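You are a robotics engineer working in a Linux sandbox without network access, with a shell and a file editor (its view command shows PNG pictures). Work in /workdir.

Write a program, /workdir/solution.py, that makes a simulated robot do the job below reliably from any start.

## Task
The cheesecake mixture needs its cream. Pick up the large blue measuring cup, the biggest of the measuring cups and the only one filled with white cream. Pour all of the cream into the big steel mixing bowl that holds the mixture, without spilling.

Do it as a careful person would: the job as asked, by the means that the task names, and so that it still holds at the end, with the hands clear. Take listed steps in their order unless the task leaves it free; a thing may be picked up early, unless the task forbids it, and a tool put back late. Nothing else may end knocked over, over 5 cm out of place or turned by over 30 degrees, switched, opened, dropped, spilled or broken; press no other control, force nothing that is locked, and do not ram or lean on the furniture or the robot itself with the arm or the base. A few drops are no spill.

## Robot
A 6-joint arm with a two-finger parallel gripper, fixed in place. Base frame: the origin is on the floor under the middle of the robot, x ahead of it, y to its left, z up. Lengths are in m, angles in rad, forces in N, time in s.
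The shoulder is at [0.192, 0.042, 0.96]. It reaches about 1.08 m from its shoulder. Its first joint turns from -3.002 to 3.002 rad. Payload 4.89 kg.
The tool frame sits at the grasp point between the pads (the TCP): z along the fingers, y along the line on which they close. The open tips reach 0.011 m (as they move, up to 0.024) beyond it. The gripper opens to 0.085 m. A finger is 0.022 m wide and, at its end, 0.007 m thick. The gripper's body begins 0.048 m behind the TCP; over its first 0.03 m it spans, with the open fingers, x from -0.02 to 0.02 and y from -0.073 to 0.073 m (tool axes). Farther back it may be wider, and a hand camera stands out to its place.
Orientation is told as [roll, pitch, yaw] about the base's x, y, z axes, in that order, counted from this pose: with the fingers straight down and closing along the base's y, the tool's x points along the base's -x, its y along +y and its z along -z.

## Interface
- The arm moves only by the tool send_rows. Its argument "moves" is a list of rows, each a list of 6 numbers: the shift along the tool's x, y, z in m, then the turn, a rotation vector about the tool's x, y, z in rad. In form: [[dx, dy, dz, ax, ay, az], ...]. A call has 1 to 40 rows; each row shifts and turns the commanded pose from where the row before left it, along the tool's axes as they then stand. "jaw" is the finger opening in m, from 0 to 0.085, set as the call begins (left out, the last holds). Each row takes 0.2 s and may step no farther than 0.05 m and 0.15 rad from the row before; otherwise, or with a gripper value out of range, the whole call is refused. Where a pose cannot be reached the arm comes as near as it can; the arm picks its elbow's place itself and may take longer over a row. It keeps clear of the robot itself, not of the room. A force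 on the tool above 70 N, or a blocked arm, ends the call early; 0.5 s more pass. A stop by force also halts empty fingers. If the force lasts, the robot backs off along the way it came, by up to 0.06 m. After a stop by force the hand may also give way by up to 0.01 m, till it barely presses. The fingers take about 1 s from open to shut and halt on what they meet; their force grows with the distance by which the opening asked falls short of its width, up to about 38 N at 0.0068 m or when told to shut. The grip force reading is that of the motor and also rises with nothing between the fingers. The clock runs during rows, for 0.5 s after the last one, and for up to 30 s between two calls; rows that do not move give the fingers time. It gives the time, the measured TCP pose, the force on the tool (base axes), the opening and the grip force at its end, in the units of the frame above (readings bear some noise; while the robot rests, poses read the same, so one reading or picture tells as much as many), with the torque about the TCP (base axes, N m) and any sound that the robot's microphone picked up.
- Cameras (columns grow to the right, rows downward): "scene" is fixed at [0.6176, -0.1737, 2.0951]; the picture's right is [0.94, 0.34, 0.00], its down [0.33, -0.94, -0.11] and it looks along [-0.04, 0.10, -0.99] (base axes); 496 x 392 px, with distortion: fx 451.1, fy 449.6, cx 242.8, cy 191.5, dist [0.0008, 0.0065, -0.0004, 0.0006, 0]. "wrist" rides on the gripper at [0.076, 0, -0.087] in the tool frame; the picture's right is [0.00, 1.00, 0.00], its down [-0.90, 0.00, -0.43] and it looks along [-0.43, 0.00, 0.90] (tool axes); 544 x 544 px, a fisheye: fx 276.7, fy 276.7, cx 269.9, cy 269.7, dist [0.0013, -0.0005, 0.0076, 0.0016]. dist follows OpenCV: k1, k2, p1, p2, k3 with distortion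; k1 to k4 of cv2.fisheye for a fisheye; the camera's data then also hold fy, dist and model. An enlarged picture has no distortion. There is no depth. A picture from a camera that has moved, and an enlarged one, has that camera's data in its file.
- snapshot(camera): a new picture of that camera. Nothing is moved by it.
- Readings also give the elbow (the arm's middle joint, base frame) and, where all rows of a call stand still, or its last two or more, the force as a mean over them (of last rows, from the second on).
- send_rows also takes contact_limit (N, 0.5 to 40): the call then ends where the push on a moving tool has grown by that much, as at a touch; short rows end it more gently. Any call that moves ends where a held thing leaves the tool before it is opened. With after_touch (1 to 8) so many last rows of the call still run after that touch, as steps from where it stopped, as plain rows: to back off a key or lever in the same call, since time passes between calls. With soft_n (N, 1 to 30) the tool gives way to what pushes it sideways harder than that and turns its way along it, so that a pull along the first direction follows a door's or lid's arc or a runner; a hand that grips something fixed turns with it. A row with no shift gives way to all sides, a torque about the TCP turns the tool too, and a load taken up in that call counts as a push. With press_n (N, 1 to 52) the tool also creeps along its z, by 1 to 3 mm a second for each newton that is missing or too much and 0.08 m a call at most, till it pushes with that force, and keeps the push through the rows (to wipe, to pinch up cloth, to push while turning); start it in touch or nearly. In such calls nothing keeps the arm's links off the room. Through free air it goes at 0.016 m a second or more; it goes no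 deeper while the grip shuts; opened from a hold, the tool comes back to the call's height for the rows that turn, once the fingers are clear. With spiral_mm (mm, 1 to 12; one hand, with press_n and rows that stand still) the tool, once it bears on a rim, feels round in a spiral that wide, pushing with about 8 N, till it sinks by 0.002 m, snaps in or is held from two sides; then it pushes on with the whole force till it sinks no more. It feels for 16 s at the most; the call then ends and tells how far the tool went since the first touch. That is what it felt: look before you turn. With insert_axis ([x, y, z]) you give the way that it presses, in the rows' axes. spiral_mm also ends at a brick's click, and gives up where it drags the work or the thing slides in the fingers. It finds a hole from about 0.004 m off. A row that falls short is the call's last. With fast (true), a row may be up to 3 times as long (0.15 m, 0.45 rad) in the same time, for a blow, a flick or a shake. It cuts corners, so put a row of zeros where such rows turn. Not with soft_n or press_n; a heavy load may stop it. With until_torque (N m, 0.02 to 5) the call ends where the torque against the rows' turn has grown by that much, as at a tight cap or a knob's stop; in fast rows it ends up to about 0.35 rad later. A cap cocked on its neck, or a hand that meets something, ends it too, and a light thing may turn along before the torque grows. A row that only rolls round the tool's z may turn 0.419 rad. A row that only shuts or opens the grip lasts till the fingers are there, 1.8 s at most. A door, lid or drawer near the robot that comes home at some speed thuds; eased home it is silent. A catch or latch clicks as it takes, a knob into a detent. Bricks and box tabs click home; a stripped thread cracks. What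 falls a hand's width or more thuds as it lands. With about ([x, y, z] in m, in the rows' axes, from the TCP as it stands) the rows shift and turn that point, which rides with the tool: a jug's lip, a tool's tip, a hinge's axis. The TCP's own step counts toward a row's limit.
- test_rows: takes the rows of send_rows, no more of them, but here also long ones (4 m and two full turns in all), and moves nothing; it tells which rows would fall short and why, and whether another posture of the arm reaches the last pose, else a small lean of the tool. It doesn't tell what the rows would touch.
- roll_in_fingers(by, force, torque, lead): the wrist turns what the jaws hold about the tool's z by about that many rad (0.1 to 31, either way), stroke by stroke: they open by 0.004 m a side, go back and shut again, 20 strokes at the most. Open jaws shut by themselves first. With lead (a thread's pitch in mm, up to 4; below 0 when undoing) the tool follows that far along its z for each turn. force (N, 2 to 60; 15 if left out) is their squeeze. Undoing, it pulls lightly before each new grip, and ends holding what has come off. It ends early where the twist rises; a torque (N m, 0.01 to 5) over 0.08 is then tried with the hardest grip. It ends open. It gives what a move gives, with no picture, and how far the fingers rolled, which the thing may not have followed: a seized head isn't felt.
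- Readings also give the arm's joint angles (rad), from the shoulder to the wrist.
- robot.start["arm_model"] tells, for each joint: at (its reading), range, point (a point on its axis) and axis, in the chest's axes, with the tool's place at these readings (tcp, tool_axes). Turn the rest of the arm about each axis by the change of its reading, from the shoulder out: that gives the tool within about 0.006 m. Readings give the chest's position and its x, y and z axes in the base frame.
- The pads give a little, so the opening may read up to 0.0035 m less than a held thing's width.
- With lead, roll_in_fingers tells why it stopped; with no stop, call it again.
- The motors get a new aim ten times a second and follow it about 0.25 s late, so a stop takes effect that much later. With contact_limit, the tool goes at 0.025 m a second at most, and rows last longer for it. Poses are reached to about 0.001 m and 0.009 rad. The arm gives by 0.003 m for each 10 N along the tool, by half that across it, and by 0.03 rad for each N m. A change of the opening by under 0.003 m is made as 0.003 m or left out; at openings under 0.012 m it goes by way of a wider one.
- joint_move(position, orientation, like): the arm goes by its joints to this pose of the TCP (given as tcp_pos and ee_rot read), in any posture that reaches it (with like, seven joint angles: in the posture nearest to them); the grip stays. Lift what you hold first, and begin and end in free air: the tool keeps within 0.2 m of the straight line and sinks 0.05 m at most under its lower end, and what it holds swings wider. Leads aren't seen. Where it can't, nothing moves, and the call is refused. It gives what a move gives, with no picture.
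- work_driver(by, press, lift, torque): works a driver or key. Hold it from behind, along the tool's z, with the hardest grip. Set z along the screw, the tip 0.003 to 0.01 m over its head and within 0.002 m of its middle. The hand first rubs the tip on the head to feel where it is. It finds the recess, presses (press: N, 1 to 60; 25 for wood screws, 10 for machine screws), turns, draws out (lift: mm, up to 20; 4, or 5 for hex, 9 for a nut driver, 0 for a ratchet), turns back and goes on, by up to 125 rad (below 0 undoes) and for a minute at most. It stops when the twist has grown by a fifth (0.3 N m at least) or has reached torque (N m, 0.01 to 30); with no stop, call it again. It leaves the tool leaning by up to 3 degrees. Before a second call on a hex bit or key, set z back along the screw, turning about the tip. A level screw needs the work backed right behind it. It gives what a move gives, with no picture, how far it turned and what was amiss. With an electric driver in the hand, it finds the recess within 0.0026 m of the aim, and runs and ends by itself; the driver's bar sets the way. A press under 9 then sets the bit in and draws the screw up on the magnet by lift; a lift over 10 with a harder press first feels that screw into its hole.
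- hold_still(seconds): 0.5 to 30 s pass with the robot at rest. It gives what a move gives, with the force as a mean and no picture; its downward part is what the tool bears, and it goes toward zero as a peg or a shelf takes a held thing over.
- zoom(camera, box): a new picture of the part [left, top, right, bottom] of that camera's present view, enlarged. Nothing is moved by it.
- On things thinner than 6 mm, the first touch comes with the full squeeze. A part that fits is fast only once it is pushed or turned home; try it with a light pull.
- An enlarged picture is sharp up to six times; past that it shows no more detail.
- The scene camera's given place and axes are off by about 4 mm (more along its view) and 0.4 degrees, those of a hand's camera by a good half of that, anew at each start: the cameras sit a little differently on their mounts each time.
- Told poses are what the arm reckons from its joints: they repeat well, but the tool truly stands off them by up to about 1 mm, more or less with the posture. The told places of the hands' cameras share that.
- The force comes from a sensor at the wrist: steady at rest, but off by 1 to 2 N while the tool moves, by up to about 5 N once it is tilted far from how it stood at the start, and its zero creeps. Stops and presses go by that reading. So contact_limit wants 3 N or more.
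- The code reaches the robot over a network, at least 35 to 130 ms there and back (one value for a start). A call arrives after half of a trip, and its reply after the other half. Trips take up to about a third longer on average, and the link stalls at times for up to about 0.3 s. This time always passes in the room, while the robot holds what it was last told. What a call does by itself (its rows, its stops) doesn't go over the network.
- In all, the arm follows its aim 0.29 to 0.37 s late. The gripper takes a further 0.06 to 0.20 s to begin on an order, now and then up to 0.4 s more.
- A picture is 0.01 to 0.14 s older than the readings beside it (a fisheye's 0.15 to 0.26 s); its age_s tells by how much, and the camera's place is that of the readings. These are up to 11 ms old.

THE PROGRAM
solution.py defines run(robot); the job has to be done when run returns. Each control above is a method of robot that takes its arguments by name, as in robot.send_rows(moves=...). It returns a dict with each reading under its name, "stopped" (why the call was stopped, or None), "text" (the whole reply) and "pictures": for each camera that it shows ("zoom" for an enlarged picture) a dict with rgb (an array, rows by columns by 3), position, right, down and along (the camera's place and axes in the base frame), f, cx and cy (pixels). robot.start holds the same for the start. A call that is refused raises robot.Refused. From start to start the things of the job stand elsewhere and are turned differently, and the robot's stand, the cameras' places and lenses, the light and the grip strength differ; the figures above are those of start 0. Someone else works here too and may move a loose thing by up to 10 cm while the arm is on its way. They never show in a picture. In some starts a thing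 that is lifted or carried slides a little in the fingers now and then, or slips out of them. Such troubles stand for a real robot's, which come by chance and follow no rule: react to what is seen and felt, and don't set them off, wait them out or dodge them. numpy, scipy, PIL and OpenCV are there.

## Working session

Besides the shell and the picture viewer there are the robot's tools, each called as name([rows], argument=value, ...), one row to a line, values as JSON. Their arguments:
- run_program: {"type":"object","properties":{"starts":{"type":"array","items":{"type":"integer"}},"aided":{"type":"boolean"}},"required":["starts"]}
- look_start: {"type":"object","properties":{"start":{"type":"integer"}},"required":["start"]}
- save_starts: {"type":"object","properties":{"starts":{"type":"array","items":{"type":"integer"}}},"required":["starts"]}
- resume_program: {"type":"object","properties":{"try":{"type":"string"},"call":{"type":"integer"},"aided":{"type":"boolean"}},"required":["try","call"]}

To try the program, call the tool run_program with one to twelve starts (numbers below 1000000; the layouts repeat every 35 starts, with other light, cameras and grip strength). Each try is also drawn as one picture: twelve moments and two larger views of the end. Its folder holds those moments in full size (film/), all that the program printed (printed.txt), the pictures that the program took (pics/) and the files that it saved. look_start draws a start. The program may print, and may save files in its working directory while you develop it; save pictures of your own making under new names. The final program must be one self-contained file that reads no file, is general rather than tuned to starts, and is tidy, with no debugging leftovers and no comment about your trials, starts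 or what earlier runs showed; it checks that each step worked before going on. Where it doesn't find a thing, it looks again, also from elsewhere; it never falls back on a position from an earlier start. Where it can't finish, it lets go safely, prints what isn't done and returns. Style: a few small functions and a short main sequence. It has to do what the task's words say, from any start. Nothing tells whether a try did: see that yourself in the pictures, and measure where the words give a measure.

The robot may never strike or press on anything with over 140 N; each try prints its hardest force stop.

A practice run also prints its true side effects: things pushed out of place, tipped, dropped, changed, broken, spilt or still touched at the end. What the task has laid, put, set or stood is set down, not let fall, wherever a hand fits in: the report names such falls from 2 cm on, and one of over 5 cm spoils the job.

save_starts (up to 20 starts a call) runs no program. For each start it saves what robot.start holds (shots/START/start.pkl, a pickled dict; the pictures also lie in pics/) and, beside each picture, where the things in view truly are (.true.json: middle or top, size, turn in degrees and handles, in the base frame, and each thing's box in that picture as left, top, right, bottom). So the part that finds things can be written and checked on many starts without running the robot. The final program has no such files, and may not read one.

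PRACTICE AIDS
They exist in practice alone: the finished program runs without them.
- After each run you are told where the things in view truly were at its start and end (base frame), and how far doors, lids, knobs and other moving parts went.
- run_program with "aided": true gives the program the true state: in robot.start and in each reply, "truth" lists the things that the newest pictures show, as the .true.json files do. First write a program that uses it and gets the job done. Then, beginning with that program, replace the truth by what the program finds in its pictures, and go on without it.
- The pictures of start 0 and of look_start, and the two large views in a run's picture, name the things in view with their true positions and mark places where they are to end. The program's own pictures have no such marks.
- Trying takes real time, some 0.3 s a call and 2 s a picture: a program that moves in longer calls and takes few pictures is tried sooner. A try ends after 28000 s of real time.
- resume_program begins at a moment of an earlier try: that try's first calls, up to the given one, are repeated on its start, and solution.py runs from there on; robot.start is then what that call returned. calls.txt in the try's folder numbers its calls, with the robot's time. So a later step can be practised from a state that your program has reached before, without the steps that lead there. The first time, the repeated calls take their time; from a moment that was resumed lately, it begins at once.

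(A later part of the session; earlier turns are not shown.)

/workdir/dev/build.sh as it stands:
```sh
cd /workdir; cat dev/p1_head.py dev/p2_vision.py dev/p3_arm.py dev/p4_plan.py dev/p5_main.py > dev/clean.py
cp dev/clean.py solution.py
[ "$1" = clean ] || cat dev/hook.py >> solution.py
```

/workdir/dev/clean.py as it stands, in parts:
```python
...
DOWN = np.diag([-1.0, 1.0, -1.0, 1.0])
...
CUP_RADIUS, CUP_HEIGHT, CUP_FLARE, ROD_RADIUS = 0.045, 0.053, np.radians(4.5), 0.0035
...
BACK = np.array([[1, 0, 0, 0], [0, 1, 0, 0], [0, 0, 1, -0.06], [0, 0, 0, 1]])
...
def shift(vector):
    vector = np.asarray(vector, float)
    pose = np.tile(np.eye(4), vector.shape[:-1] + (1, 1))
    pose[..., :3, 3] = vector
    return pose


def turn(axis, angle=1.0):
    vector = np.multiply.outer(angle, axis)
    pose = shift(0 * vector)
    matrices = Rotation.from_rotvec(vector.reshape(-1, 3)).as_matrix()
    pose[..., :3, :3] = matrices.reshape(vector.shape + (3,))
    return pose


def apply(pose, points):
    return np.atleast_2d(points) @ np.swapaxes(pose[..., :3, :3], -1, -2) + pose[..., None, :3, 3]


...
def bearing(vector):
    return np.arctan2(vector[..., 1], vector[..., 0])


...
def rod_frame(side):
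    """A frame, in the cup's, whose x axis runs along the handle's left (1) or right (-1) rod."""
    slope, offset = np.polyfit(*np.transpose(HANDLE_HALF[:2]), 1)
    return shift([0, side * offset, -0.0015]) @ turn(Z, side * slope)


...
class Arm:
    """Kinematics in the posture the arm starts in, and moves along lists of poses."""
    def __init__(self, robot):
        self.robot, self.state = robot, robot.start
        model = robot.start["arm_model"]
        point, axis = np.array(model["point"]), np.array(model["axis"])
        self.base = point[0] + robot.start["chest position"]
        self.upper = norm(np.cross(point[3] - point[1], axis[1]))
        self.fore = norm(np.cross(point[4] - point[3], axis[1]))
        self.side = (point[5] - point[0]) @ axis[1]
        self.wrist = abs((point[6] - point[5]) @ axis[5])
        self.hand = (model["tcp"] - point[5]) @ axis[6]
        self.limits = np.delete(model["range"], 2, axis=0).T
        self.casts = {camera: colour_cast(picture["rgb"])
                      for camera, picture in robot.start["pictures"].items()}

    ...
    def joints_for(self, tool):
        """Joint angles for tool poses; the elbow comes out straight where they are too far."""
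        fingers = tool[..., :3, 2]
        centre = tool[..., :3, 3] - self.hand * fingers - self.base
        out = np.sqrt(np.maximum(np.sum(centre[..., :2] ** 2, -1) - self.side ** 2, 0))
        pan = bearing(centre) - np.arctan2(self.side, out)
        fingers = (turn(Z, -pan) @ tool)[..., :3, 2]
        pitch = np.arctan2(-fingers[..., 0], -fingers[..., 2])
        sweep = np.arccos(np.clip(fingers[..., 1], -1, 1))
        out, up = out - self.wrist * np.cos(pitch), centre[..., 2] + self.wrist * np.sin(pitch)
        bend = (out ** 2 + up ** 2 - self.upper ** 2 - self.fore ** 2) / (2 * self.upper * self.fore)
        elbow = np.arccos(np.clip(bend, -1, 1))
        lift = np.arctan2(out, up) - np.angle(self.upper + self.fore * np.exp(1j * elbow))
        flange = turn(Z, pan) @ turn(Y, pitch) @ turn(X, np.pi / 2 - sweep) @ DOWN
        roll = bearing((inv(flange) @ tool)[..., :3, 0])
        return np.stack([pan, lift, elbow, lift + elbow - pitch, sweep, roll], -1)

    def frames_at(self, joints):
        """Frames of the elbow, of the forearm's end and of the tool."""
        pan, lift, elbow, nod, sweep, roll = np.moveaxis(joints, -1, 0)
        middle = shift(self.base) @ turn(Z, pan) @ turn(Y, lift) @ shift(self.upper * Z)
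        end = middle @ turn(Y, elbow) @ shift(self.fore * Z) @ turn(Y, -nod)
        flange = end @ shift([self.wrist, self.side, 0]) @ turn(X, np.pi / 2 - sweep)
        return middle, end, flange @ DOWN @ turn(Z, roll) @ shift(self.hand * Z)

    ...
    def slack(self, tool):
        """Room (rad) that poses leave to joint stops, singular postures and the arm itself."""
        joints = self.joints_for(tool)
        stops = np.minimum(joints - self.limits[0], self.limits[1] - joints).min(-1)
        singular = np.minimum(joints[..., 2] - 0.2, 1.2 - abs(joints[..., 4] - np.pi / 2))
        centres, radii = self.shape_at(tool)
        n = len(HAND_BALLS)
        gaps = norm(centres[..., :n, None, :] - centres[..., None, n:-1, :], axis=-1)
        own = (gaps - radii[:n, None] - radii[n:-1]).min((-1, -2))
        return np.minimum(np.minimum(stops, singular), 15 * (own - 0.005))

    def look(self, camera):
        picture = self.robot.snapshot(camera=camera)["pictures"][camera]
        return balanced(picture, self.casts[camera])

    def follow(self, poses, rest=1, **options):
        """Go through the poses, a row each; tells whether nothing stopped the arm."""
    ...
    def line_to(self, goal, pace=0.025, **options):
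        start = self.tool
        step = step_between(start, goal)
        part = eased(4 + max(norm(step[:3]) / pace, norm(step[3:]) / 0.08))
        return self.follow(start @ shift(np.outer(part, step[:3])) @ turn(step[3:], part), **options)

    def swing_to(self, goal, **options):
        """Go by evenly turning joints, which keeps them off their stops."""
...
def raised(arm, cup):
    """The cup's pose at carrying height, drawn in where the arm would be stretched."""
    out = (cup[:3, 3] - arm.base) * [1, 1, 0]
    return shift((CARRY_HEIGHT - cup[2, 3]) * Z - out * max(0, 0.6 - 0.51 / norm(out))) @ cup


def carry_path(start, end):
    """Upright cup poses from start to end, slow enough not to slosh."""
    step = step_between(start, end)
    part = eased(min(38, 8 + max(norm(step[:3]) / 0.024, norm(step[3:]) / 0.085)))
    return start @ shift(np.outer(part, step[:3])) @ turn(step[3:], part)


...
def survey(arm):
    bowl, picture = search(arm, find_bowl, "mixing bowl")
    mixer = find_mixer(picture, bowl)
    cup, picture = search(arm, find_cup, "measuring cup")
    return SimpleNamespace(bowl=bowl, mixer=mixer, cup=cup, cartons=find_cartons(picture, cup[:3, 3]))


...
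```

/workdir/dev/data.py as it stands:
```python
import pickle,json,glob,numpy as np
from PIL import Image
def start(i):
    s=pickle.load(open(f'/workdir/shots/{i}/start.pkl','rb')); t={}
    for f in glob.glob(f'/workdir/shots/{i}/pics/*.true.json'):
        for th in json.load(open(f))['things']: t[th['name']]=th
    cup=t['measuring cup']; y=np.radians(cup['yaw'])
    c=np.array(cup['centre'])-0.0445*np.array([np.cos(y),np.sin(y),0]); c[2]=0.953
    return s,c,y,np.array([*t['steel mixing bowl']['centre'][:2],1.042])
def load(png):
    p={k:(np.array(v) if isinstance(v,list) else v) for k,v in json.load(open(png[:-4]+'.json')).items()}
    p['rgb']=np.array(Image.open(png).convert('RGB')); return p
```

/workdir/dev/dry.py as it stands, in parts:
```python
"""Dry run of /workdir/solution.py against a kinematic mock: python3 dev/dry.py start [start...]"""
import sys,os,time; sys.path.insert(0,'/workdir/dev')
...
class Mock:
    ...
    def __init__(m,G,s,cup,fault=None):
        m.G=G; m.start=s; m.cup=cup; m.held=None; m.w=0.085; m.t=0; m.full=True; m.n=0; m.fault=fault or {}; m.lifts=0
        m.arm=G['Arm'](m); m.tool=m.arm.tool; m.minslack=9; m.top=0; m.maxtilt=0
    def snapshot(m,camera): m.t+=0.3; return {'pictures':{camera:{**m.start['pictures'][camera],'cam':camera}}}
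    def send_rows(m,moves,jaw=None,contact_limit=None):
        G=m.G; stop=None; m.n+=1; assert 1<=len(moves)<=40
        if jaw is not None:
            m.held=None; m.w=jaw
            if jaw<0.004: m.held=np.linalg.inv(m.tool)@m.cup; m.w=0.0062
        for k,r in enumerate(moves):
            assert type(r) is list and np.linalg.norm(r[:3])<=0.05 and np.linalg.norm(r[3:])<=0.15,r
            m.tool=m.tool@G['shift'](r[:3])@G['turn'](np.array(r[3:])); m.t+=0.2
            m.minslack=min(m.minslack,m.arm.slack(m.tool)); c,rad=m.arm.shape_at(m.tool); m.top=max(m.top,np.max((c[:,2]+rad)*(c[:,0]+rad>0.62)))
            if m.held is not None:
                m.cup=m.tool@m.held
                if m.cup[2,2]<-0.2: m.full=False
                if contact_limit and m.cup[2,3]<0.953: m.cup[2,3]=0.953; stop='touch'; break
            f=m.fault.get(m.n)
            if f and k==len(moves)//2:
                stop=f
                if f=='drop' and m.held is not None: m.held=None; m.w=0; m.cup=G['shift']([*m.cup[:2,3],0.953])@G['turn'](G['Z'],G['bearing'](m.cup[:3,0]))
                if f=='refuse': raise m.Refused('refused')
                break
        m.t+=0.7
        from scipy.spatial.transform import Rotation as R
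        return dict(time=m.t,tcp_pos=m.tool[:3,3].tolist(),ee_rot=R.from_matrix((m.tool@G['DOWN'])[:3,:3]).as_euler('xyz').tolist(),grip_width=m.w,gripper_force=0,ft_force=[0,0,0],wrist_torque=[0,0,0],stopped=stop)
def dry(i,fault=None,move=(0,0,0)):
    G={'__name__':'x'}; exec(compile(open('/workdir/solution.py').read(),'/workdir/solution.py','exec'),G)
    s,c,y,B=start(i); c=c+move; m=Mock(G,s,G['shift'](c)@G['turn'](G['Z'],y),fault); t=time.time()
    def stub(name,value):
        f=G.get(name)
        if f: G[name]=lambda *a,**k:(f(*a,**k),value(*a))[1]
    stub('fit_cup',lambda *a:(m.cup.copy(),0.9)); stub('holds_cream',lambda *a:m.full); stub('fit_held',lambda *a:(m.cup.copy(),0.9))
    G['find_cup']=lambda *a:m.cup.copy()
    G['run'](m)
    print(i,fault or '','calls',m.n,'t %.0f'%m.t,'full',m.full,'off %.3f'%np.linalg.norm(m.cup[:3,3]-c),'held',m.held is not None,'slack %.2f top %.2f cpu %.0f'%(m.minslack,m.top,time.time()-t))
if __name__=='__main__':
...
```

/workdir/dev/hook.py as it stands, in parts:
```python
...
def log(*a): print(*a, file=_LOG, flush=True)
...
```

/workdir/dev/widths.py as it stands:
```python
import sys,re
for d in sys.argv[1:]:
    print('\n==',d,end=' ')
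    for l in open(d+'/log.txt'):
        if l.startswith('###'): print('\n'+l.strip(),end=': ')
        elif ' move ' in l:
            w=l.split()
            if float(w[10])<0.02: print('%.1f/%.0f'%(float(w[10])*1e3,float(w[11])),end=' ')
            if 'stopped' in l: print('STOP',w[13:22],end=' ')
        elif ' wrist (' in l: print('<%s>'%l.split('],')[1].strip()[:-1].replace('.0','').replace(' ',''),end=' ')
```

```bash
cd /workdir; python3 - <<'EOF'
s=open('dev/dry.py').read()
s=s.replace("m.top=max(m.top,np.max((c[:,2]+rad)*(c[:,0]+rad>0.62)))","m.top=min(m.top,np.min(np.linalg.norm(np.maximum([m.B[0]-0.06,m.B[1]-0.29,1.6]-c,0),axis=1)-rad))").replace("m.top=0;","m.top=9;").replace("fault); t=time.time()","fault); m.B=B; t=time.time()").replace("top %.2f","hood %.3f")
open('dev/dry.py','w').write(s)
EOF
(python3 dev/dry.py $(seq 0 17) > /tmp/d1 2>&1 & python3 dev/dry.py $(seq 18 34) > /tmp/d2 2>&1; wait); cat /tmp/d1 /tmp/d2 | awk '{printf "%s:%s/%s/%s ", $1,$7,$13,$15}'
```

```text
0:False/0.28/0.157 1:False/0.20/0.094 2:False/0.32/0.040 3:False/0.18/0.140 4:False/0.40/0.075 5:False/0.33/0.060 6:False/0.31/0.115 7:False/0.38/0.044 8:False/0.34/0.039 9:False/0.33/0.070 10:False/0.16/0.053 11:False/0.45/0.162 12:False/0.40/0.006 13:False/0.39/0.165 14:False/0.08/0.064 15:False/0.46/0.142 16:False/0.39/0.143 17:False/0.12/0.129 18:False/0.27/0.097 19:False/0.22/0.146 20:False/0.30/0.023 21:False/0.07/0.146 22:False/0.46/0.057 23:False/0.36/0.091 24:False/0.13/0.059 25:False/0.28/0.162 26:False/0.34/0.079 27:False/0.37/0.085 28:False/0.43/0.167 29:False/0.28/0.049 30:False/0.34/0.079 31:False/0.16/0.072 32:False/0.33/0.122 33:False/0.27/0.108 34:False/0.28/0.112 
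```

run_program(starts=[25,4,10,13,24,31,22,3], aided=true)

```text
start 25: the program ran to its end; ended at 182 s after 75 calls; force stops 0; side effects: hand mixer tipped; full cup tipped; spilled 126 ml or g; hand mixer was pushed out of place; mixing bowl was pushed out of place; mixer cord was pushed out of place; picture: runs/014_start25/film.png
truly, at the start (base frame, m): measuring cup middle [1.082, -0.234, 0.928], turned -4.0 degrees; steel mixing bowl middle [0.823, 0.204, 0.973], turned -90.0 degrees
truly, at the end (base frame, m): measuring cup middle [1.092, -0.154, 0.945], turned 166.0 degrees; steel mixing bowl middle [0.7, 0.286, 0.973], turned -27.0 degrees
truly, parts that move: hob power key slides from 0 (shut) to 2 (open) mm: -0 at the start, -0 to -0 on the way, -0 at the end; hob plus key slides from 0 (shut) to 2 (open) mm: -0 at the start, -0 to -0 on the way, -0 at the end; hob minus key slides from 0 (shut) to 2 (open) mm: -0 at the start, -0 to -0 on the way, -0 at the end; kitchen scale tare button slides from 0 (shut) to 2 (open) mm: -0 at the start, -0 to -0 on the way, -0 at the end; back right ring key slides from 0 (shut) to 2 (open) mm: -0 at the start, -0 to -0 on the way, -0 at the end; front right ring key slides from 0 (shut) to 2 (open) mm: -0 at the start, -0 to -0 on the way, -0 at the end; cooker hood high fan button slides from 0 (shut) to 2 (open) mm: -0 at the start, -0 to -0 on the way, -0 at the end; cooker hood low fan button slides from 0 (shut) to 2 (open) mm: -0 at the start, -0 to -0 on the way, -0 at the end
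the cup left the fingers
the measuring cup was not found

start 4: the program ran to its end; ended at 98 s after 36 calls; force stops 0; side effects: none; picture: runs/014_start4/film.png
truly, at the start (base frame, m): measuring cup middle [1.002, -0.169, 0.928], turned 5.0 degrees; steel mixing bowl middle [0.823, 0.204, 0.973], turned -90.0 degrees
truly, at the end (base frame, m): measuring cup middle [1.005, -0.174, 0.928], turned 4.0 degrees; steel mixing bowl middle [0.823, 0.204, 0.973], turned -90.0 degrees
truly, parts that move: hob power key slides from 0 (shut) to 2 (open) mm: -0 at the start, -0 to -0 on the way, -0 at the end; hob plus key slides from 0 (shut) to 2 (open) mm: -0 at the start, -0 to -0 on the way, -0 at the end; hob minus key slides from 0 (shut) to 2 (open) mm: -0 at the start, -0 to -0 on the way, -0 at the end; back right ring key slides from 0 (shut) to 2 (open) mm: -0 at the start, -0 to -0 on the way, -0 at the end; front right ring key slides from 0 (shut) to 2 (open) mm: -0 at the start, -0 to -0 on the way, -0 at the end; back left ring key slides from 0 (shut) to 2 (open) mm: -0 at the start, -0 to -0 on the way, -0 at the end

start 10: the program ran to its end; ended at 114 s after 36 calls; force stops 0; side effects: none; picture: runs/014_start10/film.png
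truly, at the start (base frame, m): measuring cup middle [0.833, -0.215, 0.928], turned 138.0 degrees; steel mixing bowl middle [0.823, 0.204, 0.973], turned -90.0 degrees
truly, at the end (base frame, m): measuring cup middle [0.834, -0.215, 0.928], turned 137.0 degrees; steel mixing bowl middle [0.823, 0.204, 0.973], turned -90.0 degrees
truly, parts that move: hob power key slides from 0 (shut) to 2 (open) mm: -0 at the start, -0 to -0 on the way, -0 at the end; hob plus key slides from 0 (shut) to 2 (open) mm: -0 at the start, -0 to -0 on the way, -0 at the end; hob minus key slides from 0 (shut) to 2 (open) mm: -0 at the start, -0 to -0 on the way, -0 at the end; back right ring key slides from 0 (shut) to 2 (open) mm: -0 at the start, -0 to -0 on the way, -0 at the end; kitchen scale tare button slides from 0 (shut) to 2 (open) mm: -0 at the start, -0 to -0 on the way, -0 at the end; top baking drawer slides from 0 (shut) to 380 (open) mm: 0 at the start, 0 to 0 on the way, 0 at the end; front right ring key slides from 0 (shut) to 2 (open) mm: -0 at the start, -0 to -0 on the way, -0 at the end; back left ring key slides from 0 (shut) to 2 (open) mm: -0 at the start, -0 to -0 on the way, -0 at the end

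start 13: the program ran to its end; ended at 107 s after 36 calls; force stops 0; side effects: none; picture: runs/014_start13/film.png
truly, at the start (base frame, m): measuring cup middle [0.892, -0.21, 0.928], turned -133.0 degrees; steel mixing bowl middle [0.823, 0.204, 0.973], turned -90.0 degrees
truly, at the end (base frame, m): measuring cup middle [0.893, -0.211, 0.928], turned -133.0 degrees; steel mixing bowl middle [0.823, 0.204, 0.973], turned -90.0 degrees
truly, parts that move: hob power key slides from 0 (shut) to 2 (open) mm: -0 at the start, -0 to -0 on the way, -0 at the end; hob plus key slides from 0 (shut) to 2 (open) mm: -0 at the start, -0 to -0 on the way, -0 at the end; hob minus key slides from 0 (shut) to 2 (open) mm: -0 at the start, -0 to -0 on the way, -0 at the end; back right ring key slides from 0 (shut) to 2 (open) mm: -0 at the start, -0 to -0 on the way, -0 at the end; front right ring key slides from 0 (shut) to 2 (open) mm: -0 at the start, -0 to -0 on the way, -0 at the end; back left ring key slides from 0 (shut) to 2 (open) mm: -0 at the start, -0 to -0 on the way, -0 at the end; front left ring key slides from 0 (shut) to 2 (open) mm: -0 at the start, -0 to -0 on the way, -0 at the end; kitchen scale tare button slides from 0 (shut) to 2 (open) mm: -0 at the start, -0 to -0 on the way, -0 at the end

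start 24: the program ran to its end; ended at 116 s after 36 calls; force stops 0; side effects: none; picture: runs/014_start24/film.png
truly, at the start (base frame, m): measuring cup middle [0.907, -0.174, 0.928], turned 150.0 degrees; steel mixing bowl middle [0.773, 0.204, 0.973], turned -90.0 degrees; beater middle [0.706, 0.309, 1.057], turned 19.0 degrees; beater middle [0.74, 0.321, 1.057], turned 19.0 degrees; beater eject button middle [0.663, 0.485, 1.062], slid to -0.0 (shut 0.0, open 0.005)
truly, at the end (base frame, m): measuring cup middle [0.907, -0.174, 0.928], turned 150.0 degrees; steel mixing bowl middle [0.773, 0.204, 0.973], turned -90.0 degrees; beater middle [0.706, 0.309, 1.057], turned 19.0 degrees; beater middle [0.74, 0.321, 1.057], turned 19.0 degrees; beater eject button middle [0.663, 0.485, 1.062], slid to -0.0 (shut 0.0, open 0.005)
truly, parts that move: beater eject button slides from 0 (shut) to 5 (open) mm: -0 at the start, -0 to -0 on the way, -0 at the end; hob power key slides from 0 (shut) to 2 (open) mm: -0 at the start, -0 to -0 on the way, -0 at the end; hob plus key slides from 0 (shut) to 2 (open) mm: -0 at the start, -0 to -0 on the way, -0 at the end; hob minus key slides from 0 (shut) to 2 (open) mm: -0 at the start, -0 to -0 on the way, -0 at the end; back right ring key slides from 0 (shut) to 2 (open) mm: -0 at the start, -0 to -0 on the way, -0 at the end; front right ring key slides from 0 (shut) to 2 (open) mm: -0 at the start, -0 to -0 on the way, -0 at the end; back left ring key slides from 0 (shut) to 2 (open) mm: -0 at the start, -0 to -0 on the way, -0 at the end; kitchen scale tare button slides from 0 (shut) to 2 (open) mm: -0 at the start, -0 to -0 on the way, -0 at the end

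start 31: the program ran to its end; ended at 151 s after 48 calls; force stops 0; side effects: none; picture: runs/014_start31/film.png
truly, at the start (base frame, m): measuring cup middle [0.828, -0.27, 0.928], turned 163.0 degrees; steel mixing bowl middle [0.773, 0.104, 0.973], turned -90.0 degrees; cooker hood high fan button middle [0.717, -0.085, 1.63], slid to -0.0 (shut 0.0, open 0.002); cooker hood low fan button middle [0.717, -0.05, 1.63], slid to -0.0 (shut 0.0, open 0.002)
truly, at the end (base frame, m): measuring cup middle [0.819, -0.269, 0.928], turned 165.0 degrees; steel mixing bowl middle [0.773, 0.104, 0.973], turned -90.0 degrees; cooker hood high fan button middle [0.717, -0.085, 1.63], slid to -0.0 (shut 0.0, open 0.002); cooker hood low fan button middle [0.717, -0.05, 1.63], slid to -0.0 (shut 0.0, open 0.002)
truly, parts that move: cooker hood high fan button slides from 0 (shut) to 2 (open) mm: -0 at the start, -0 to -0 on the way, -0 at the end; cooker hood low fan button slides from 0 (shut) to 2 (open) mm: -0 at the start, -0 to -0 on the way, -0 at the end; hob power key slides from 0 (shut) to 2 (open) mm: -0 at the start, -0 to -0 on the way, -0 at the end; hob plus key slides from 0 (shut) to 2 (open) mm: -0 at the start, -0 to -0 on the way, -0 at the end; hob minus key slides from 0 (shut) to 2 (open) mm: -0 at the start, -0 to -0 on the way, -0 at the end; back right ring key slides from 0 (shut) to 2 (open) mm: -0 at the start, -0 to -0 on the way, -0 at the end; front right ring key slides from 0 (shut) to 2 (open) mm: -0 at the start, -0 to -0 on the way, -0 at the end; back left ring key slides from 0 (shut) to 2 (open) mm: -0 at the start, -0 to -0 on the way, -0 at the end
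the cup left the fingers

start 22: the program ran to its end; ended at 108 s after 36 calls; force stops 0; side effects: none; picture: runs/014_start22/film.png
truly, at the start (base frame, m): measuring cup middle [0.835, -0.209, 0.928], turned -141.0 degrees; steel mixing bowl middle [0.823, 0.204, 0.973], turned -90.0 degrees
truly, at the end (base frame, m): measuring cup middle [0.835, -0.212, 0.928], turned -141.0 degrees; steel mixing bowl middle [0.823, 0.204, 0.973], turned -90.0 degrees
truly, parts that move: hob power key slides from 0 (shut) to 2 (open) mm: -0 at the start, -0 to -0 on the way, -0 at the end; hob plus key slides from 0 (shut) to 2 (open) mm: -0 at the start, -0 to -0 on the way, -0 at the end; hob minus key slides from 0 (shut) to 2 (open) mm: -0 at the start, -0 to -0 on the way, -0 at the end; back right ring key slides from 0 (shut) to 2 (open) mm: -0 at the start, -0 to -0 on the way, -0 at the end; front right ring key slides from 0 (shut) to 2 (open) mm: -0 at the start, -0 to -0 on the way, -0 at the end; back left ring key slides from 0 (shut) to 2 (open) mm: -0 at the start, -0 to -0 on the way, -0 at the end; front left ring key slides from 0 (shut) to 2 (open) mm: -0 at the start, -0 to -0 on the way, -0 at the end; kitchen scale tare button slides from 0 (shut) to 2 (open) mm: -0 at the start, -0 to -0 on the way, -0 at the end

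start 3: the program ran to its end; ended at 129 s after 48 calls; force stops 0; side effects: none; picture: runs/014_start3/film.png
truly, at the start (base frame, m): measuring cup middle [0.847, -0.295, 0.928], turned 4.0 degrees; steel mixing bowl middle [0.773, 0.154, 0.973], turned -90.0 degrees
truly, at the end (base frame, m): measuring cup middle [0.859, -0.314, 0.928], turned 1.0 degrees; steel mixing bowl middle [0.773, 0.154, 0.973], turned -90.0 degrees
truly, parts that move: hob power key slides from 0 (shut) to 2 (open) mm: -0 at the start, -0 to -0 on the way, -0 at the end; hob plus key slides from 0 (shut) to 2 (open) mm: -0 at the start, -0 to -0 on the way, -0 at the end; hob minus key slides from 0 (shut) to 2 (open) mm: -0 at the start, -0 to -0 on the way, -0 at the end; back right ring key slides from 0 (shut) to 2 (open) mm: -0 at the start, -0 to -0 on the way, -0 at the end; front right ring key slides from 0 (shut) to 2 (open) mm: -0 at the start, -0 to -0 on the way, -0 at the end; back left ring key slides from 0 (shut) to 2 (open) mm: -0 at the start, -0 to -0 on the way, -0 at the end; kitchen scale tare button slides from 0 (shut) to 2 (open) mm: -0 at the start, -0 to -0 on the way, -0 at the end; front left ring key slides from 0 (shut) to 2 (open) mm: -0 at the start, -0 to -0 on the way, -0 at the end
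the cup left the fingers
```

```bash
cd /workdir; python3 dev/widths.py runs/014* | sed "s/STOP \[[^]]*\]/STOP/g" | sed -E 's#([0-9.]+/[0-9]+ )([0-9.]+/[0-9]+ )+#\1#g'; echo; grep -v "fit_cup\|seen_grip\|find_cartons" runs/014_start25/log.txt | sed "s/; the commanded.*//" | cut -c1-150 | sed -n '5,100p' | awk '!/ move / || /stop/ || NR<40' | cut -c1-140
```

```text
== runs/014_start10 <138,0> <138,0> 6.0/36 <137,0> 6.0/36 <137,1> 6.0/36 <137,0> 6.0/36 <149,1> 6.0/36 <150,120> 6.0/36 <150,120> 6.0/35 <150,1> 6.0/35 <137,0> 6.0/35 <137,1> 6.0/34 STOP <137,0> 
== runs/014_start13 <-133,0> <-133,0> 6.5/29 <-133,0> 6.5/29 <-133,0> 6.5/30 <-133,1> 6.5/30 <-105,1> 6.5/30 <-152,121> 6.5/29 <-152,121> 6.5/29 <-105,1> 6.5/30 <-133,1> 6.5/29 <-133,1> 6.5/29 STOP <-133,0> 
== runs/014_start22 <-141,0> <-141,0> 6.2/37 <-141,0> 6.2/37 <-142,0> 6.2/37 <-142,0> 6.2/37 <-105,5> 6.2/37 <-153,125> 6.2/36 <-153,125> 6.2/36 <-105,3> 6.2/36 <-142,9> 6.2/36 <-142,9> 6.2/36 STOP <-141,0> 
== runs/014_start24 <150,0> <150,0> 6.5/33 <150,0> 6.5/33 <149,1> 6.5/33 <150,0> 6.5/33 <105,0> 6.5/33 <-75,120> 6.5/32 <-75,120> 6.5/33 <105,1> 6.5/32 <150,1> 6.5/33 <150,0> 6.5/32 STOP <150,0> 
== runs/014_start25 <-4,0> <-4,0> 6.3/32 STOP <-15,0> <-15,0> 6.3/31 <-16,0> 6.3/30 <-16,1> 0.0/26 STOP <-1,0> <-1,0> <-1,0> 6.3/31 <-2,0> 6.3/31 <-1,0> 6.9/31 <141,84> 6.9/31 <147,76> 6.9/32 <131,74> 6.9/31 <-144,156> 6.9/32 <-144,156> 6.9/31 <133,76> 6.9/31 <152,77> 6.9/31 <166,84> 6.9/30 <166,84> <166,84> <166,84> <166,84> 
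== runs/014_start3 <4,0> <4,0> 6.4/40 <4,0> 0.0/31 STOP <0,0> <0,0> 6.4/40 <0,0> 6.4/40 <4,13> 6.4/40 <3,13> 6.4/40 <19,21> 6.4/40 <-101,137> 6.4/40 <-101,137> 6.4/40 <20,23> 6.4/39 <9,31> 6.4/39 <8,29> 6.4/39 STOP <1,0> 
== runs/014_start31 <163,0> <163,0> 6.5/29 <162,0> 0.0/24 STOP <164,0> <164,0> 5.9/29 <163,0> 5.9/28 <164,0> 6.5/29 <164,6> 6.5/29 <-166,6> 6.5/29 <-163,126> 6.5/28 <-163,126> 6.5/28 <-166,6> 6.5/29 <164,10> 6.5/28 <164,10> 5.9/28 STOP <165,0> 
== runs/014_start4 <5,0> <5,0> 6.4/23 <5,0> 6.4/23 <5,0> 6.4/24 <5,4> 6.4/23 <15,4> 6.4/22 <-33,124> 6.4/23 <-33,124> 6.4/22 <17,5> 6.4/23 <7,5> 6.4/23 <7,5> 6.4/23 STOP <4,0> 
3 move 31 10.9 [0.9822, -0.2092, 1.1031] [4.3, 0.3, 0.6] 0.0852 0.1  [0.04, 0.56, -0.05]
4 wrist ([1.082, -0.234, 0.928], -4.0, 0)
    find_cup [ 1.0818 -0.2398  0.9275] [ 0.  0. -3.]
    holds_cream True
    best_grip None
5 move 7 14.6 [0.9426, -0.1684, 1.1687] [5.4, 0.6, 1.1] 0.0252 0.0  [-0.01, 0.71, -0.08]
6 move 11 17.5 [1.0013, -0.1849, 1.0061] [5.1, 0.2, 1.0] 0.0252 0.2  [0.02, 0.66, -0.03]
7 wrist ([1.082, -0.234, 0.928], -4.0, 0)
8 move 7 20.9 [1.036, -0.1914, 0.9579] [4.3, 0.0, 0.8] 0.0252 0.1  [0.06, 0.58, -0.01]
9 move 1 22.2 [1.036, -0.1913, 0.9578] [4.5, 0.5, 0.9] 0.0063 31.5  [0.12, 0.6, -0.02]
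10 move 9 24.7 [1.0367, -0.191, 0.9676] [5.1, 1.1, -1.3] 0.0063 31.5  [0.0, 0.61, -0.14]
11 move 14 28.2 [0.8987, -0.1576, 0.9687] [6.6, 1.1, 4.4] 0.0036 27.8  [-0.07, 0.7, -0.1]
12 move 5 29.4 [0.8985, -0.1575, 0.9687] [5.6, 1.2, 2.0] 0.0036 28.3 {'stopped': "stopped in row 2: the force on the tool changed by as much
13 move 1 30.6 [0.8987, -0.1574, 0.9688] [5.1, 0.5, 1.2] 0.0249 0.1  [0.02, 0.71, -0.09]
14 move 7 32.7 [0.8641, -0.1515, 1.0168] [5.6, 0.5, 0.6] 0.0249 0.0  [0.01, 0.71, -0.09]
15 move 10 35.4 [0.8645, -0.1504, 1.1602] [5.5, 0.3, -0.3] 0.0249 0.0  [0.0, 0.6, -0.09]
16 move 7 37.5 [0.9033, -0.2, 1.1103] [3.0, 0.2, 0.3] 0.0852 0.0  [0.01, 0.45, 0.01]
17 wrist ([0.942, -0.211, 0.928], -15.0, 0)
    find_cup [ 0.9435 -0.2152  0.9275] [  0.   0. -15.]
    holds_cream True
    best_grip side 1 sway,lean,yaw [ -9. -36.   0.] at [63.6  0.   0. ]
18 move 7 44.2 [0.9589, -0.1992, 1.1589] [5.4, 0.5, -0.1] 0.0249 0.1  [-0.02, 0.6, -0.28]
19 move 11 47.1 [0.9402, -0.1824, 0.994] [4.7, 0.1, -0.7] 0.0249 0.2  [0.0, 0.49, -0.2]
20 wrist ([0.942, -0.211, 0.928], -15.0, 0)
21 move 7 50.5 [0.9702, -0.2021, 0.9461] [5.4, 0.9, 0.3] 0.0249 0.1  [-0.06, 0.66, -0.29]
22 move 1 52.0 [0.9701, -0.2022, 0.9461] [5.3, 0.0, 0.6] 0.0063 31.1  [0.02, 0.72, -0.22]
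23 wrist ([0.941, -0.211, 0.928], -16.0, 0)
24 move 11 55.0 [0.9695, -0.2018, 0.9861] [4.8, 0.5, -1.3] 0.0063 30.4  [-0.01, 0.46, -0.26]
25 wrist ([0.941, -0.211, 0.968], -16.0, 1)
26 move 17 57.2 [0.9641, -0.2003, 1.0697] [5.1, -0.1, 0.0] 0.0 26.2 {'stopped': 'stopped in row 8: the held thing left the tool
27 move 1 58.5 [0.964, -0.2004, 1.0698] [4.7, 0.1, 0.0] 0.0249 0.1  [0.03, 0.55, -0.23]
28 move 7 60.6 [0.9338, -0.18, 1.1176] [5.2, 0.5, -0.4] 0.0249 0.0  [-0.03, 0.58, -0.29]
29 move 6 62.5 [0.9094, -0.1749, 1.1602] [5.4, -0.1, -0.5] 0.0249 0.0  [0.05, 0.59, -0.25]
30 move 7 64.6 [0.9137, -0.208, 1.1106] [2.3, 0.0, 0.5] 0.0852 0.0  [0.03, 0.34, 0.01]
31 wrist ([0.989, -0.179, 0.928], -1.0, 0)
    find_cup [ 0.9851 -0.1866  0.9275] [0. 0. 0.]
32 move 7 67.2 [0.9384, -0.1813, 1.115] [2.9, 0.7, 0.0] 0.0852 0.0  [-0.07, 0.38, -0.03]
33 wrist ([0.989, -0.179, 0.928], -1.0, 0)
    find_cup [ 0.9876 -0.1839  0.9275] [ 0.  0. -3.]
    holds_cream True
    best_grip side 1 sway,lean,yaw [ -9. -36.   0.] at [63.6  0.   0. ]
36 wrist ([0.989, -0.179, 0.928], -1.0, 0)
39 wrist ([0.988, -0.18, 0.928], -2.0, 0)
41 wrist ([0.989, -0.18, 0.968], -1.0, 0)
43 wrist ([0.974, -0.143, 1.093], 141.0, 84)
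45 wrist ([0.921, 0.251, 1.093], 147.0, 76)
46 scene ([0.921, 0.251, 1.093], 147.0, 76)
    find_bowl [0.7409 0.251  1.042 ]
48 wrist ([0.859, 0.272, 1.109], 131.0, 74)
49 scene ([0.859, 0.272, 1.109], 131.0, 74)
    find_bowl None
53 wrist ([0.825, 0.211, 1.189], -144.0, 156)
55 wrist ([0.825, 0.211, 1.189], -144.0, 156)
57 wrist ([0.859, 0.274, 1.11], 133.0, 76)
59 wrist ([1.01, -0.14, 1.088], 152.0, 77)
61 wrist ([1.088, -0.155, 0.966], 166.0, 84)
67 wrist ([1.092, -0.154, 0.945], 166.0, 84)
    find_cup None
68 scene ([1.092, -0.154, 0.945], 166.0, 84)
    find_cup None
70 wrist ([1.092, -0.154, 0.945], 166.0, 84)
    find_cup None
72 wrist ([1.092, -0.154, 0.945], 166.0, 84)
    find_cup None
74 wrist ([1.092, -0.154, 0.945], 166.0, 84)
    find_cup None
```

View /workdir/runs/014_start25/film.png

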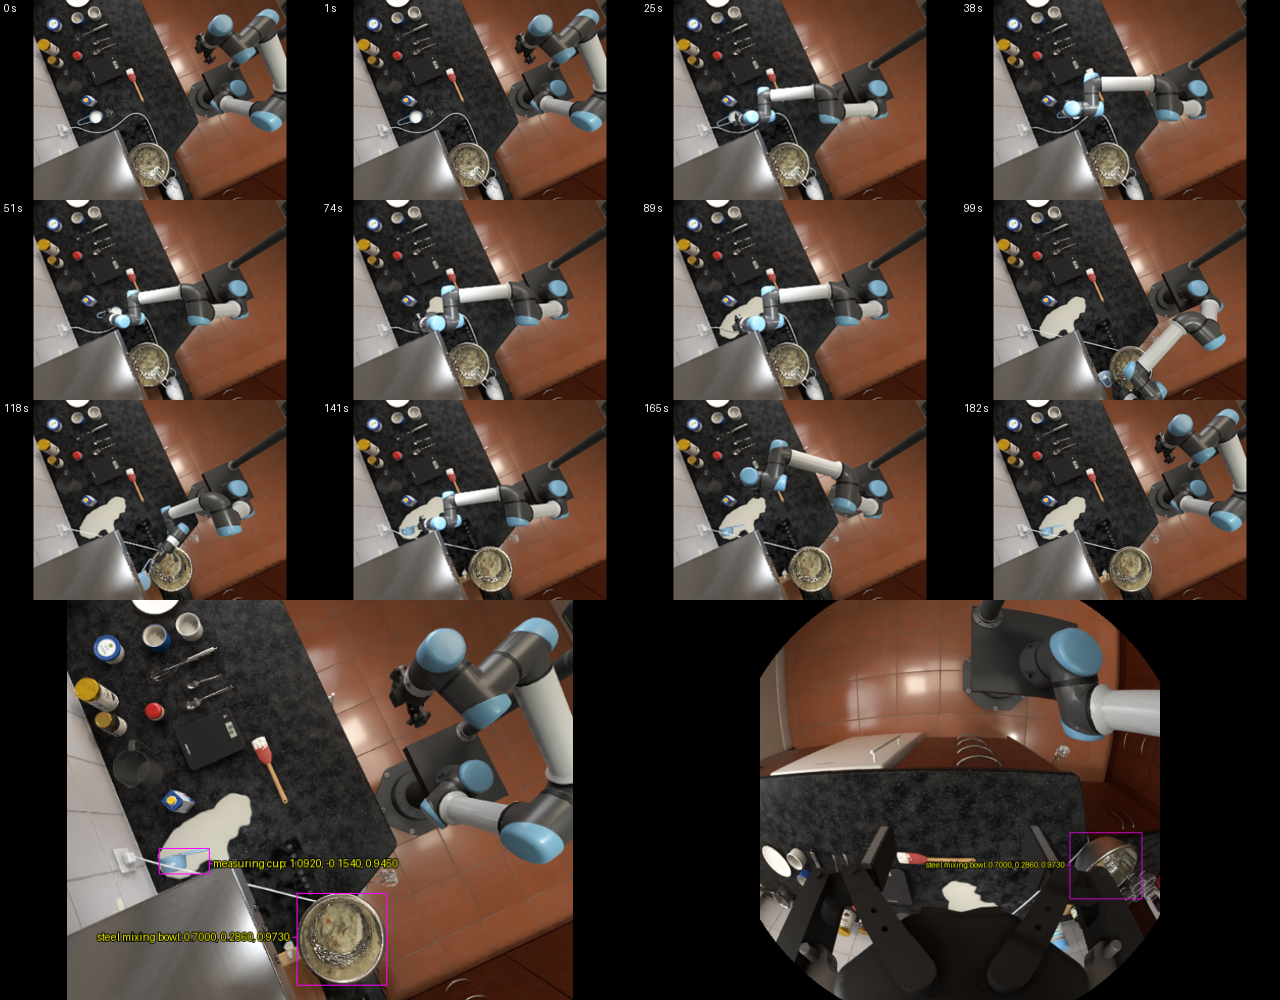

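```bash
cd /workdir; mkdir -p dev/rod; cp dev/p?_*.py dev/hook.py dev/rod/; python3 - <<'EOF'
s=open('dev/p3_arm.py').read()
s=s.replace('''        pitch = np.arctan2(-fingers[..., 0], -fingers[..., 2])
        sweep = np.arccos(np.clip(fingers[..., 1], -1, 1))''','''        pitch = np.arctan2(-self.posture * fingers[..., 0], -self.posture * fingers[..., 2])
        sweep = self.posture * np.arccos(np.clip(fingers[..., 1], -1, 1))''')
s=s.replace("1.2 - abs(joints[..., 4] - np.pi / 2)","1.2 - abs(abs(joints[..., 4]) - np.pi / 2)")
s=s.replace("        self.limits =","        self.posture = np.sign(robot.start[\"joint angles\"][5])\n        self.limits =")
s=s.rstrip()+'''

    def change_posture(self, posture, pan):
        """Turn the wrist over in free air: posture 1 serves a hanging hand, -1 a level one."""
        if posture != self.posture:
            before, after = (np.array([pan, 0.0, 1.6, 1.0, 0.5 * sign, 0.0])
                             for sign in (-posture, posture))
            self.swing_to(self.frames_at(before)[2])
            tool = self.frames_at(after)[2] @ DOWN
            self.state = self.robot.joint_move(
                position=tool[:3, 3].tolist(), like=np.insert(after, 2, 0).tolist(),
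                orientation=Rotation.from_matrix(tool[:3, :3]).as_euler("xyz").tolist())
            self.posture = np.sign(self.state["joint angles"][5])
        return posture == self.posture


'''
open('dev/p3_arm.py','w').write(s)
s=open('dev/dry.py').read()
s=s.replace("    def send_rows(","""    def joint_move(m,position,orientation,like):
        m.arm.posture=np.sign(like[5]); m.tool=m.arm.frames_at(np.delete(like,2))[2]
        return m.send_rows([[0.]*6])
    def send_rows(""").replace("stopped=stop)","stopped=stop,**{'joint angles':np.insert(m.arm.joints_for(m.tool),2,0).tolist()})")
s=s.replace("return {'pictures':{camera:{**m.start['pictures'][camera],'cam':camera}}}","return {'pictures':{camera:{**m.start['pictures'][camera],'cam':camera}},'truth':[dict(name='measuring cup',centre=(m.cup@[0.0445,0,-0.025,1])[:3].round(3).tolist(),yaw=round(np.degrees(m.G['bearing'](m.cup[:3,0]))),tilt=0)]}")
s=s.replace("            m.held=None; m.w=jaw\n","            if m.held is not None: m.cup=G['shift']([*m.cup[:2,3],0.953])@G['turn'](G['Z'],G['bearing'](m.cup[:3,0]))\n            m.held=None; m.w=jaw\n")
s=s.replace("m.top=min(","m.low=min(getattr(m,'low',9),np.min(c[:,2]-rad)-0.9); m.top=min(").replace("hood %.3f cpu %.0f'%(m.minslack,m.top,","hood %.3f low %.3f cpu %.0f'%(m.minslack,m.top,m.low,")
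open('dev/dry.py','w').write(s)
EOF
cat > dev/exp4.py <<'EOF'

def true_cup():
    t = _OUT[-1]['truth']['measuring cup']
    return shift([*t['centre'][:2], 0.953]) @ turn(Z, np.radians(t['yaw'])) @ shift(-0.0445 * X)

def flat(phi, x=0.075):
    side = np.sign(phi)
    at = apply(rod_frame(-side), x * X)[0]
    return shift(at) @ turn(Z, phi) @ turn(Y, -np.pi / 2) @ turn(Z, side * np.pi / 2) @ shift(-0.016 * Z)

def pitched(tool, angle):
    return shift(tool[:3, 3]) @ turn(np.cross(Z, tool[:3, 2]), angle) @ shift(-tool[:3, 3]) @ tool

def run(robot):
    arm = Arm(robot); home = arm.tool
    room = survey(arm); cup = room.cup = true_cup()
    pan = bearing(cup[:3, 3] - arm.base) - 0.5
    log(arm.change_posture(-1, pan), arm.state['joint angles'], arm.joints_for(arm.tool))
    best = max(np.radians([-80, -70, -60, -50, 50, 60, 70, 80]), key=lambda p: min(arm.slack(pitched(cup @ flat(p), 0.38)), arm.slack(raised(arm, cup) @ flat(p)), 0.35) + 0.1 * abs(p))
    grip = flat(best, 0.075 if abs(best) > 1 else 0.082); log('phi', np.degrees(best), arm.slack(cup @ grip))
    foot = shift([-0.037, 0, -CUP_HEIGHT]); tip = foot @ turn(Y, -np.radians(10)) @ inv(foot)
    for k in range(3):
        log('### cycle', k)
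        entry = pitched(cup @ grip, 0.38)
        if k == 0: arm.swing_to(shift(0.15 * Z) @ entry @ BACK, jaw=0.034)
        arm.line_to(entry @ BACK); arm.look('wrist')
        arm.line_to(entry, contact_limit=4); arm.look('wrist')
        arm.line_to(pitched(cup @ tip @ grip, 0.1), pace=0.006); arm.look('wrist')
        arm.follow([], jaw=0.0); arm.look('wrist')
        ok = arm.line_to(shift(0.05 * Z) @ cup @ grip); arm.look('wrist')
        up = raised(arm, cup)
        for goal in (up, shift([0, 0.12, 0]) @ up @ turn(Z, 0.3), up, shift(0.05 * Z) @ cup):
            ok = ok and arm.follow(carry_path(arm.tool @ inv(grip), goal) @ grip); arm.look('wrist')
        if not ok: break
        arm.line_to(pitched(cup @ tip @ grip, 0.1), contact_limit=4)
        arm.follow([], jaw=0.034)
        arm.line_to(entry, pace=0.006)
        arm.line_to(entry @ BACK)
        arm.look('scene'); cup = true_cup()
    arm.line_to(shift(0.15 * Z) @ arm.tool)
    arm.change_posture(1, pan); arm.swing_to(home)
EOF
sh dev/build.sh; cat dev/clean.py dev/exp4.py dev/hook.py > solution.py; for i in 22 31 8; do python3 dev/dry.py $i; grep -E "^(phi|True|False)" /tmp/log.txt; done
```

```text
22  calls 46 t 128 full True off 0.000 held False slack 0.13 hood 0.174 low 0.010 cpu 1
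True [-0.719713841240299, -1.1102230246251565e-16, 0.0, 1.5999999999999999, 0.9999999999999997, -0.49999999999999944, 3.7224065741312737e-16] [-0.7197 -0.      1.6     1.     -0.5     0.    ]
phi -80.0 0.8483014699942522
31  calls 46 t 132 full True off 0.000 held False slack 0.13 hood 0.161 low 0.013 cpu 1
True [-0.8359229519399274, 1.1102230246251565e-16, 0.0, 1.6000000000000005, 1.0000000000000004, -0.4999999999999999, 3.2899688596366837e-18] [-0.8359  0.      1.6     1.     -0.5    -0.    ]
phi -50.0 0.3081596495799388
8  calls 46 t 131 full True off 0.000 held False slack 0.13 hood 0.165 low 0.010 cpu 1
True [-0.7459755132173722, 1.1102230246251565e-16, 0.0, 1.6000000000000003, 1.0000000000000004, -0.4999999999999999, 1.7700017878659894e-16] [-0.746  0.     1.6    1.    -0.5   -0.   ]
phi 80.0 0.6630541638320125
```

run_program(starts=[22,31], aided=true)

```text
start 22: the program ran to its end; ended at 139 s after 78 calls; force stops 0; side effects: none; picture: runs/015_start22/film.png
truly, at the start (base frame, m): measuring cup middle [0.835, -0.209, 0.928], turned -141.0 degrees; steel mixing bowl middle [0.823, 0.204, 0.973], turned -90.0 degrees
truly, at the end (base frame, m): measuring cup middle [0.831, -0.216, 0.928], turned -142.0 degrees; steel mixing bowl middle [0.823, 0.204, 0.973], turned -90.0 degrees
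truly, parts that move: hob plus key slides from 0 (shut) to 2 (open) mm: -0 at the start, -0 to -0 on the way, -0 at the end; hob minus key slides from 0 (shut) to 2 (open) mm: -0 at the start, -0 to -0 on the way, -0 at the end; hob power key slides from 0 (shut) to 2 (open) mm: -0 at the start, -0 to -0 on the way, -0 at the end; back right ring key slides from 0 (shut) to 2 (open) mm: -0 at the start, -0 to -0 on the way, -0 at the end; front right ring key slides from 0 (shut) to 2 (open) mm: -0 at the start, -0 to -0 on the way, -0 at the end; cooker hood high fan button slides from 0 (shut) to 2 (open) mm: -0 at the start, -0 to -0 on the way, -0 at the end; cooker hood low fan button slides from 0 (shut) to 2 (open) mm: -0 at the start, -0 to -0 on the way, -0 at the end; cooker hood light button slides from 0 (shut) to 2 (open) mm: -0 at the start, -0 to -0 on the way, -0 at the end

start 31: the program ran to its end; ended at 135 s after 78 calls; force stops 0; side effects: mixing bowl was pushed out of place; picture: runs/015_start31/film.png
truly, at the start (base frame, m): measuring cup middle [0.828, -0.27, 0.928], turned 163.0 degrees; steel mixing bowl middle [0.773, 0.104, 0.973], turned -90.0 degrees; cooker hood high fan button middle [0.717, -0.085, 1.63], slid to -0.0 (shut 0.0, open 0.002); cooker hood low fan button middle [0.717, -0.05, 1.63], slid to -0.0 (shut 0.0, open 0.002)
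truly, at the end (base frame, m): measuring cup middle [0.814, -0.292, 0.928], turned 169.0 degrees; steel mixing bowl middle [0.814, 0.134, 0.984], turned -79.0 degrees; cooker hood high fan button middle [0.717, -0.085, 1.63], slid to -0.0 (shut 0.0, open 0.002); cooker hood low fan button middle [0.717, -0.05, 1.63], slid to -0.0 (shut 0.0, open 0.002)
truly, parts that move: cooker hood high fan button slides from 0 (shut) to 2 (open) mm: -0 at the start, -0 to -0 on the way, -0 at the end; cooker hood low fan button slides from 0 (shut) to 2 (open) mm: -0 at the start, -0 to -0 on the way, -0 at the end; hob minus key slides from 0 (shut) to 2 (open) mm: -0 at the start, -0 to -0 on the way, -0 at the end; back right ring key slides from 0 (shut) to 2 (open) mm: -0 at the start, -0 to -0 on the way, -0 at the end; hob plus key slides from 0 (shut) to 2 (open) mm: -0 at the start, -0 to -0 on the way, -0 at the end; front right ring key slides from 0 (shut) to 2 (open) mm: -0 at the start, -0 to -0 on the way, -0 at the end; hob power key slides from 0 (shut) to 2 (open) mm: -0 at the start, -0 to -0 on the way, -0 at the end; back left ring key slides from 0 (shut) to 2 (open) mm: -0 at the start, -0 to -0 on the way, -0 at the end
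```

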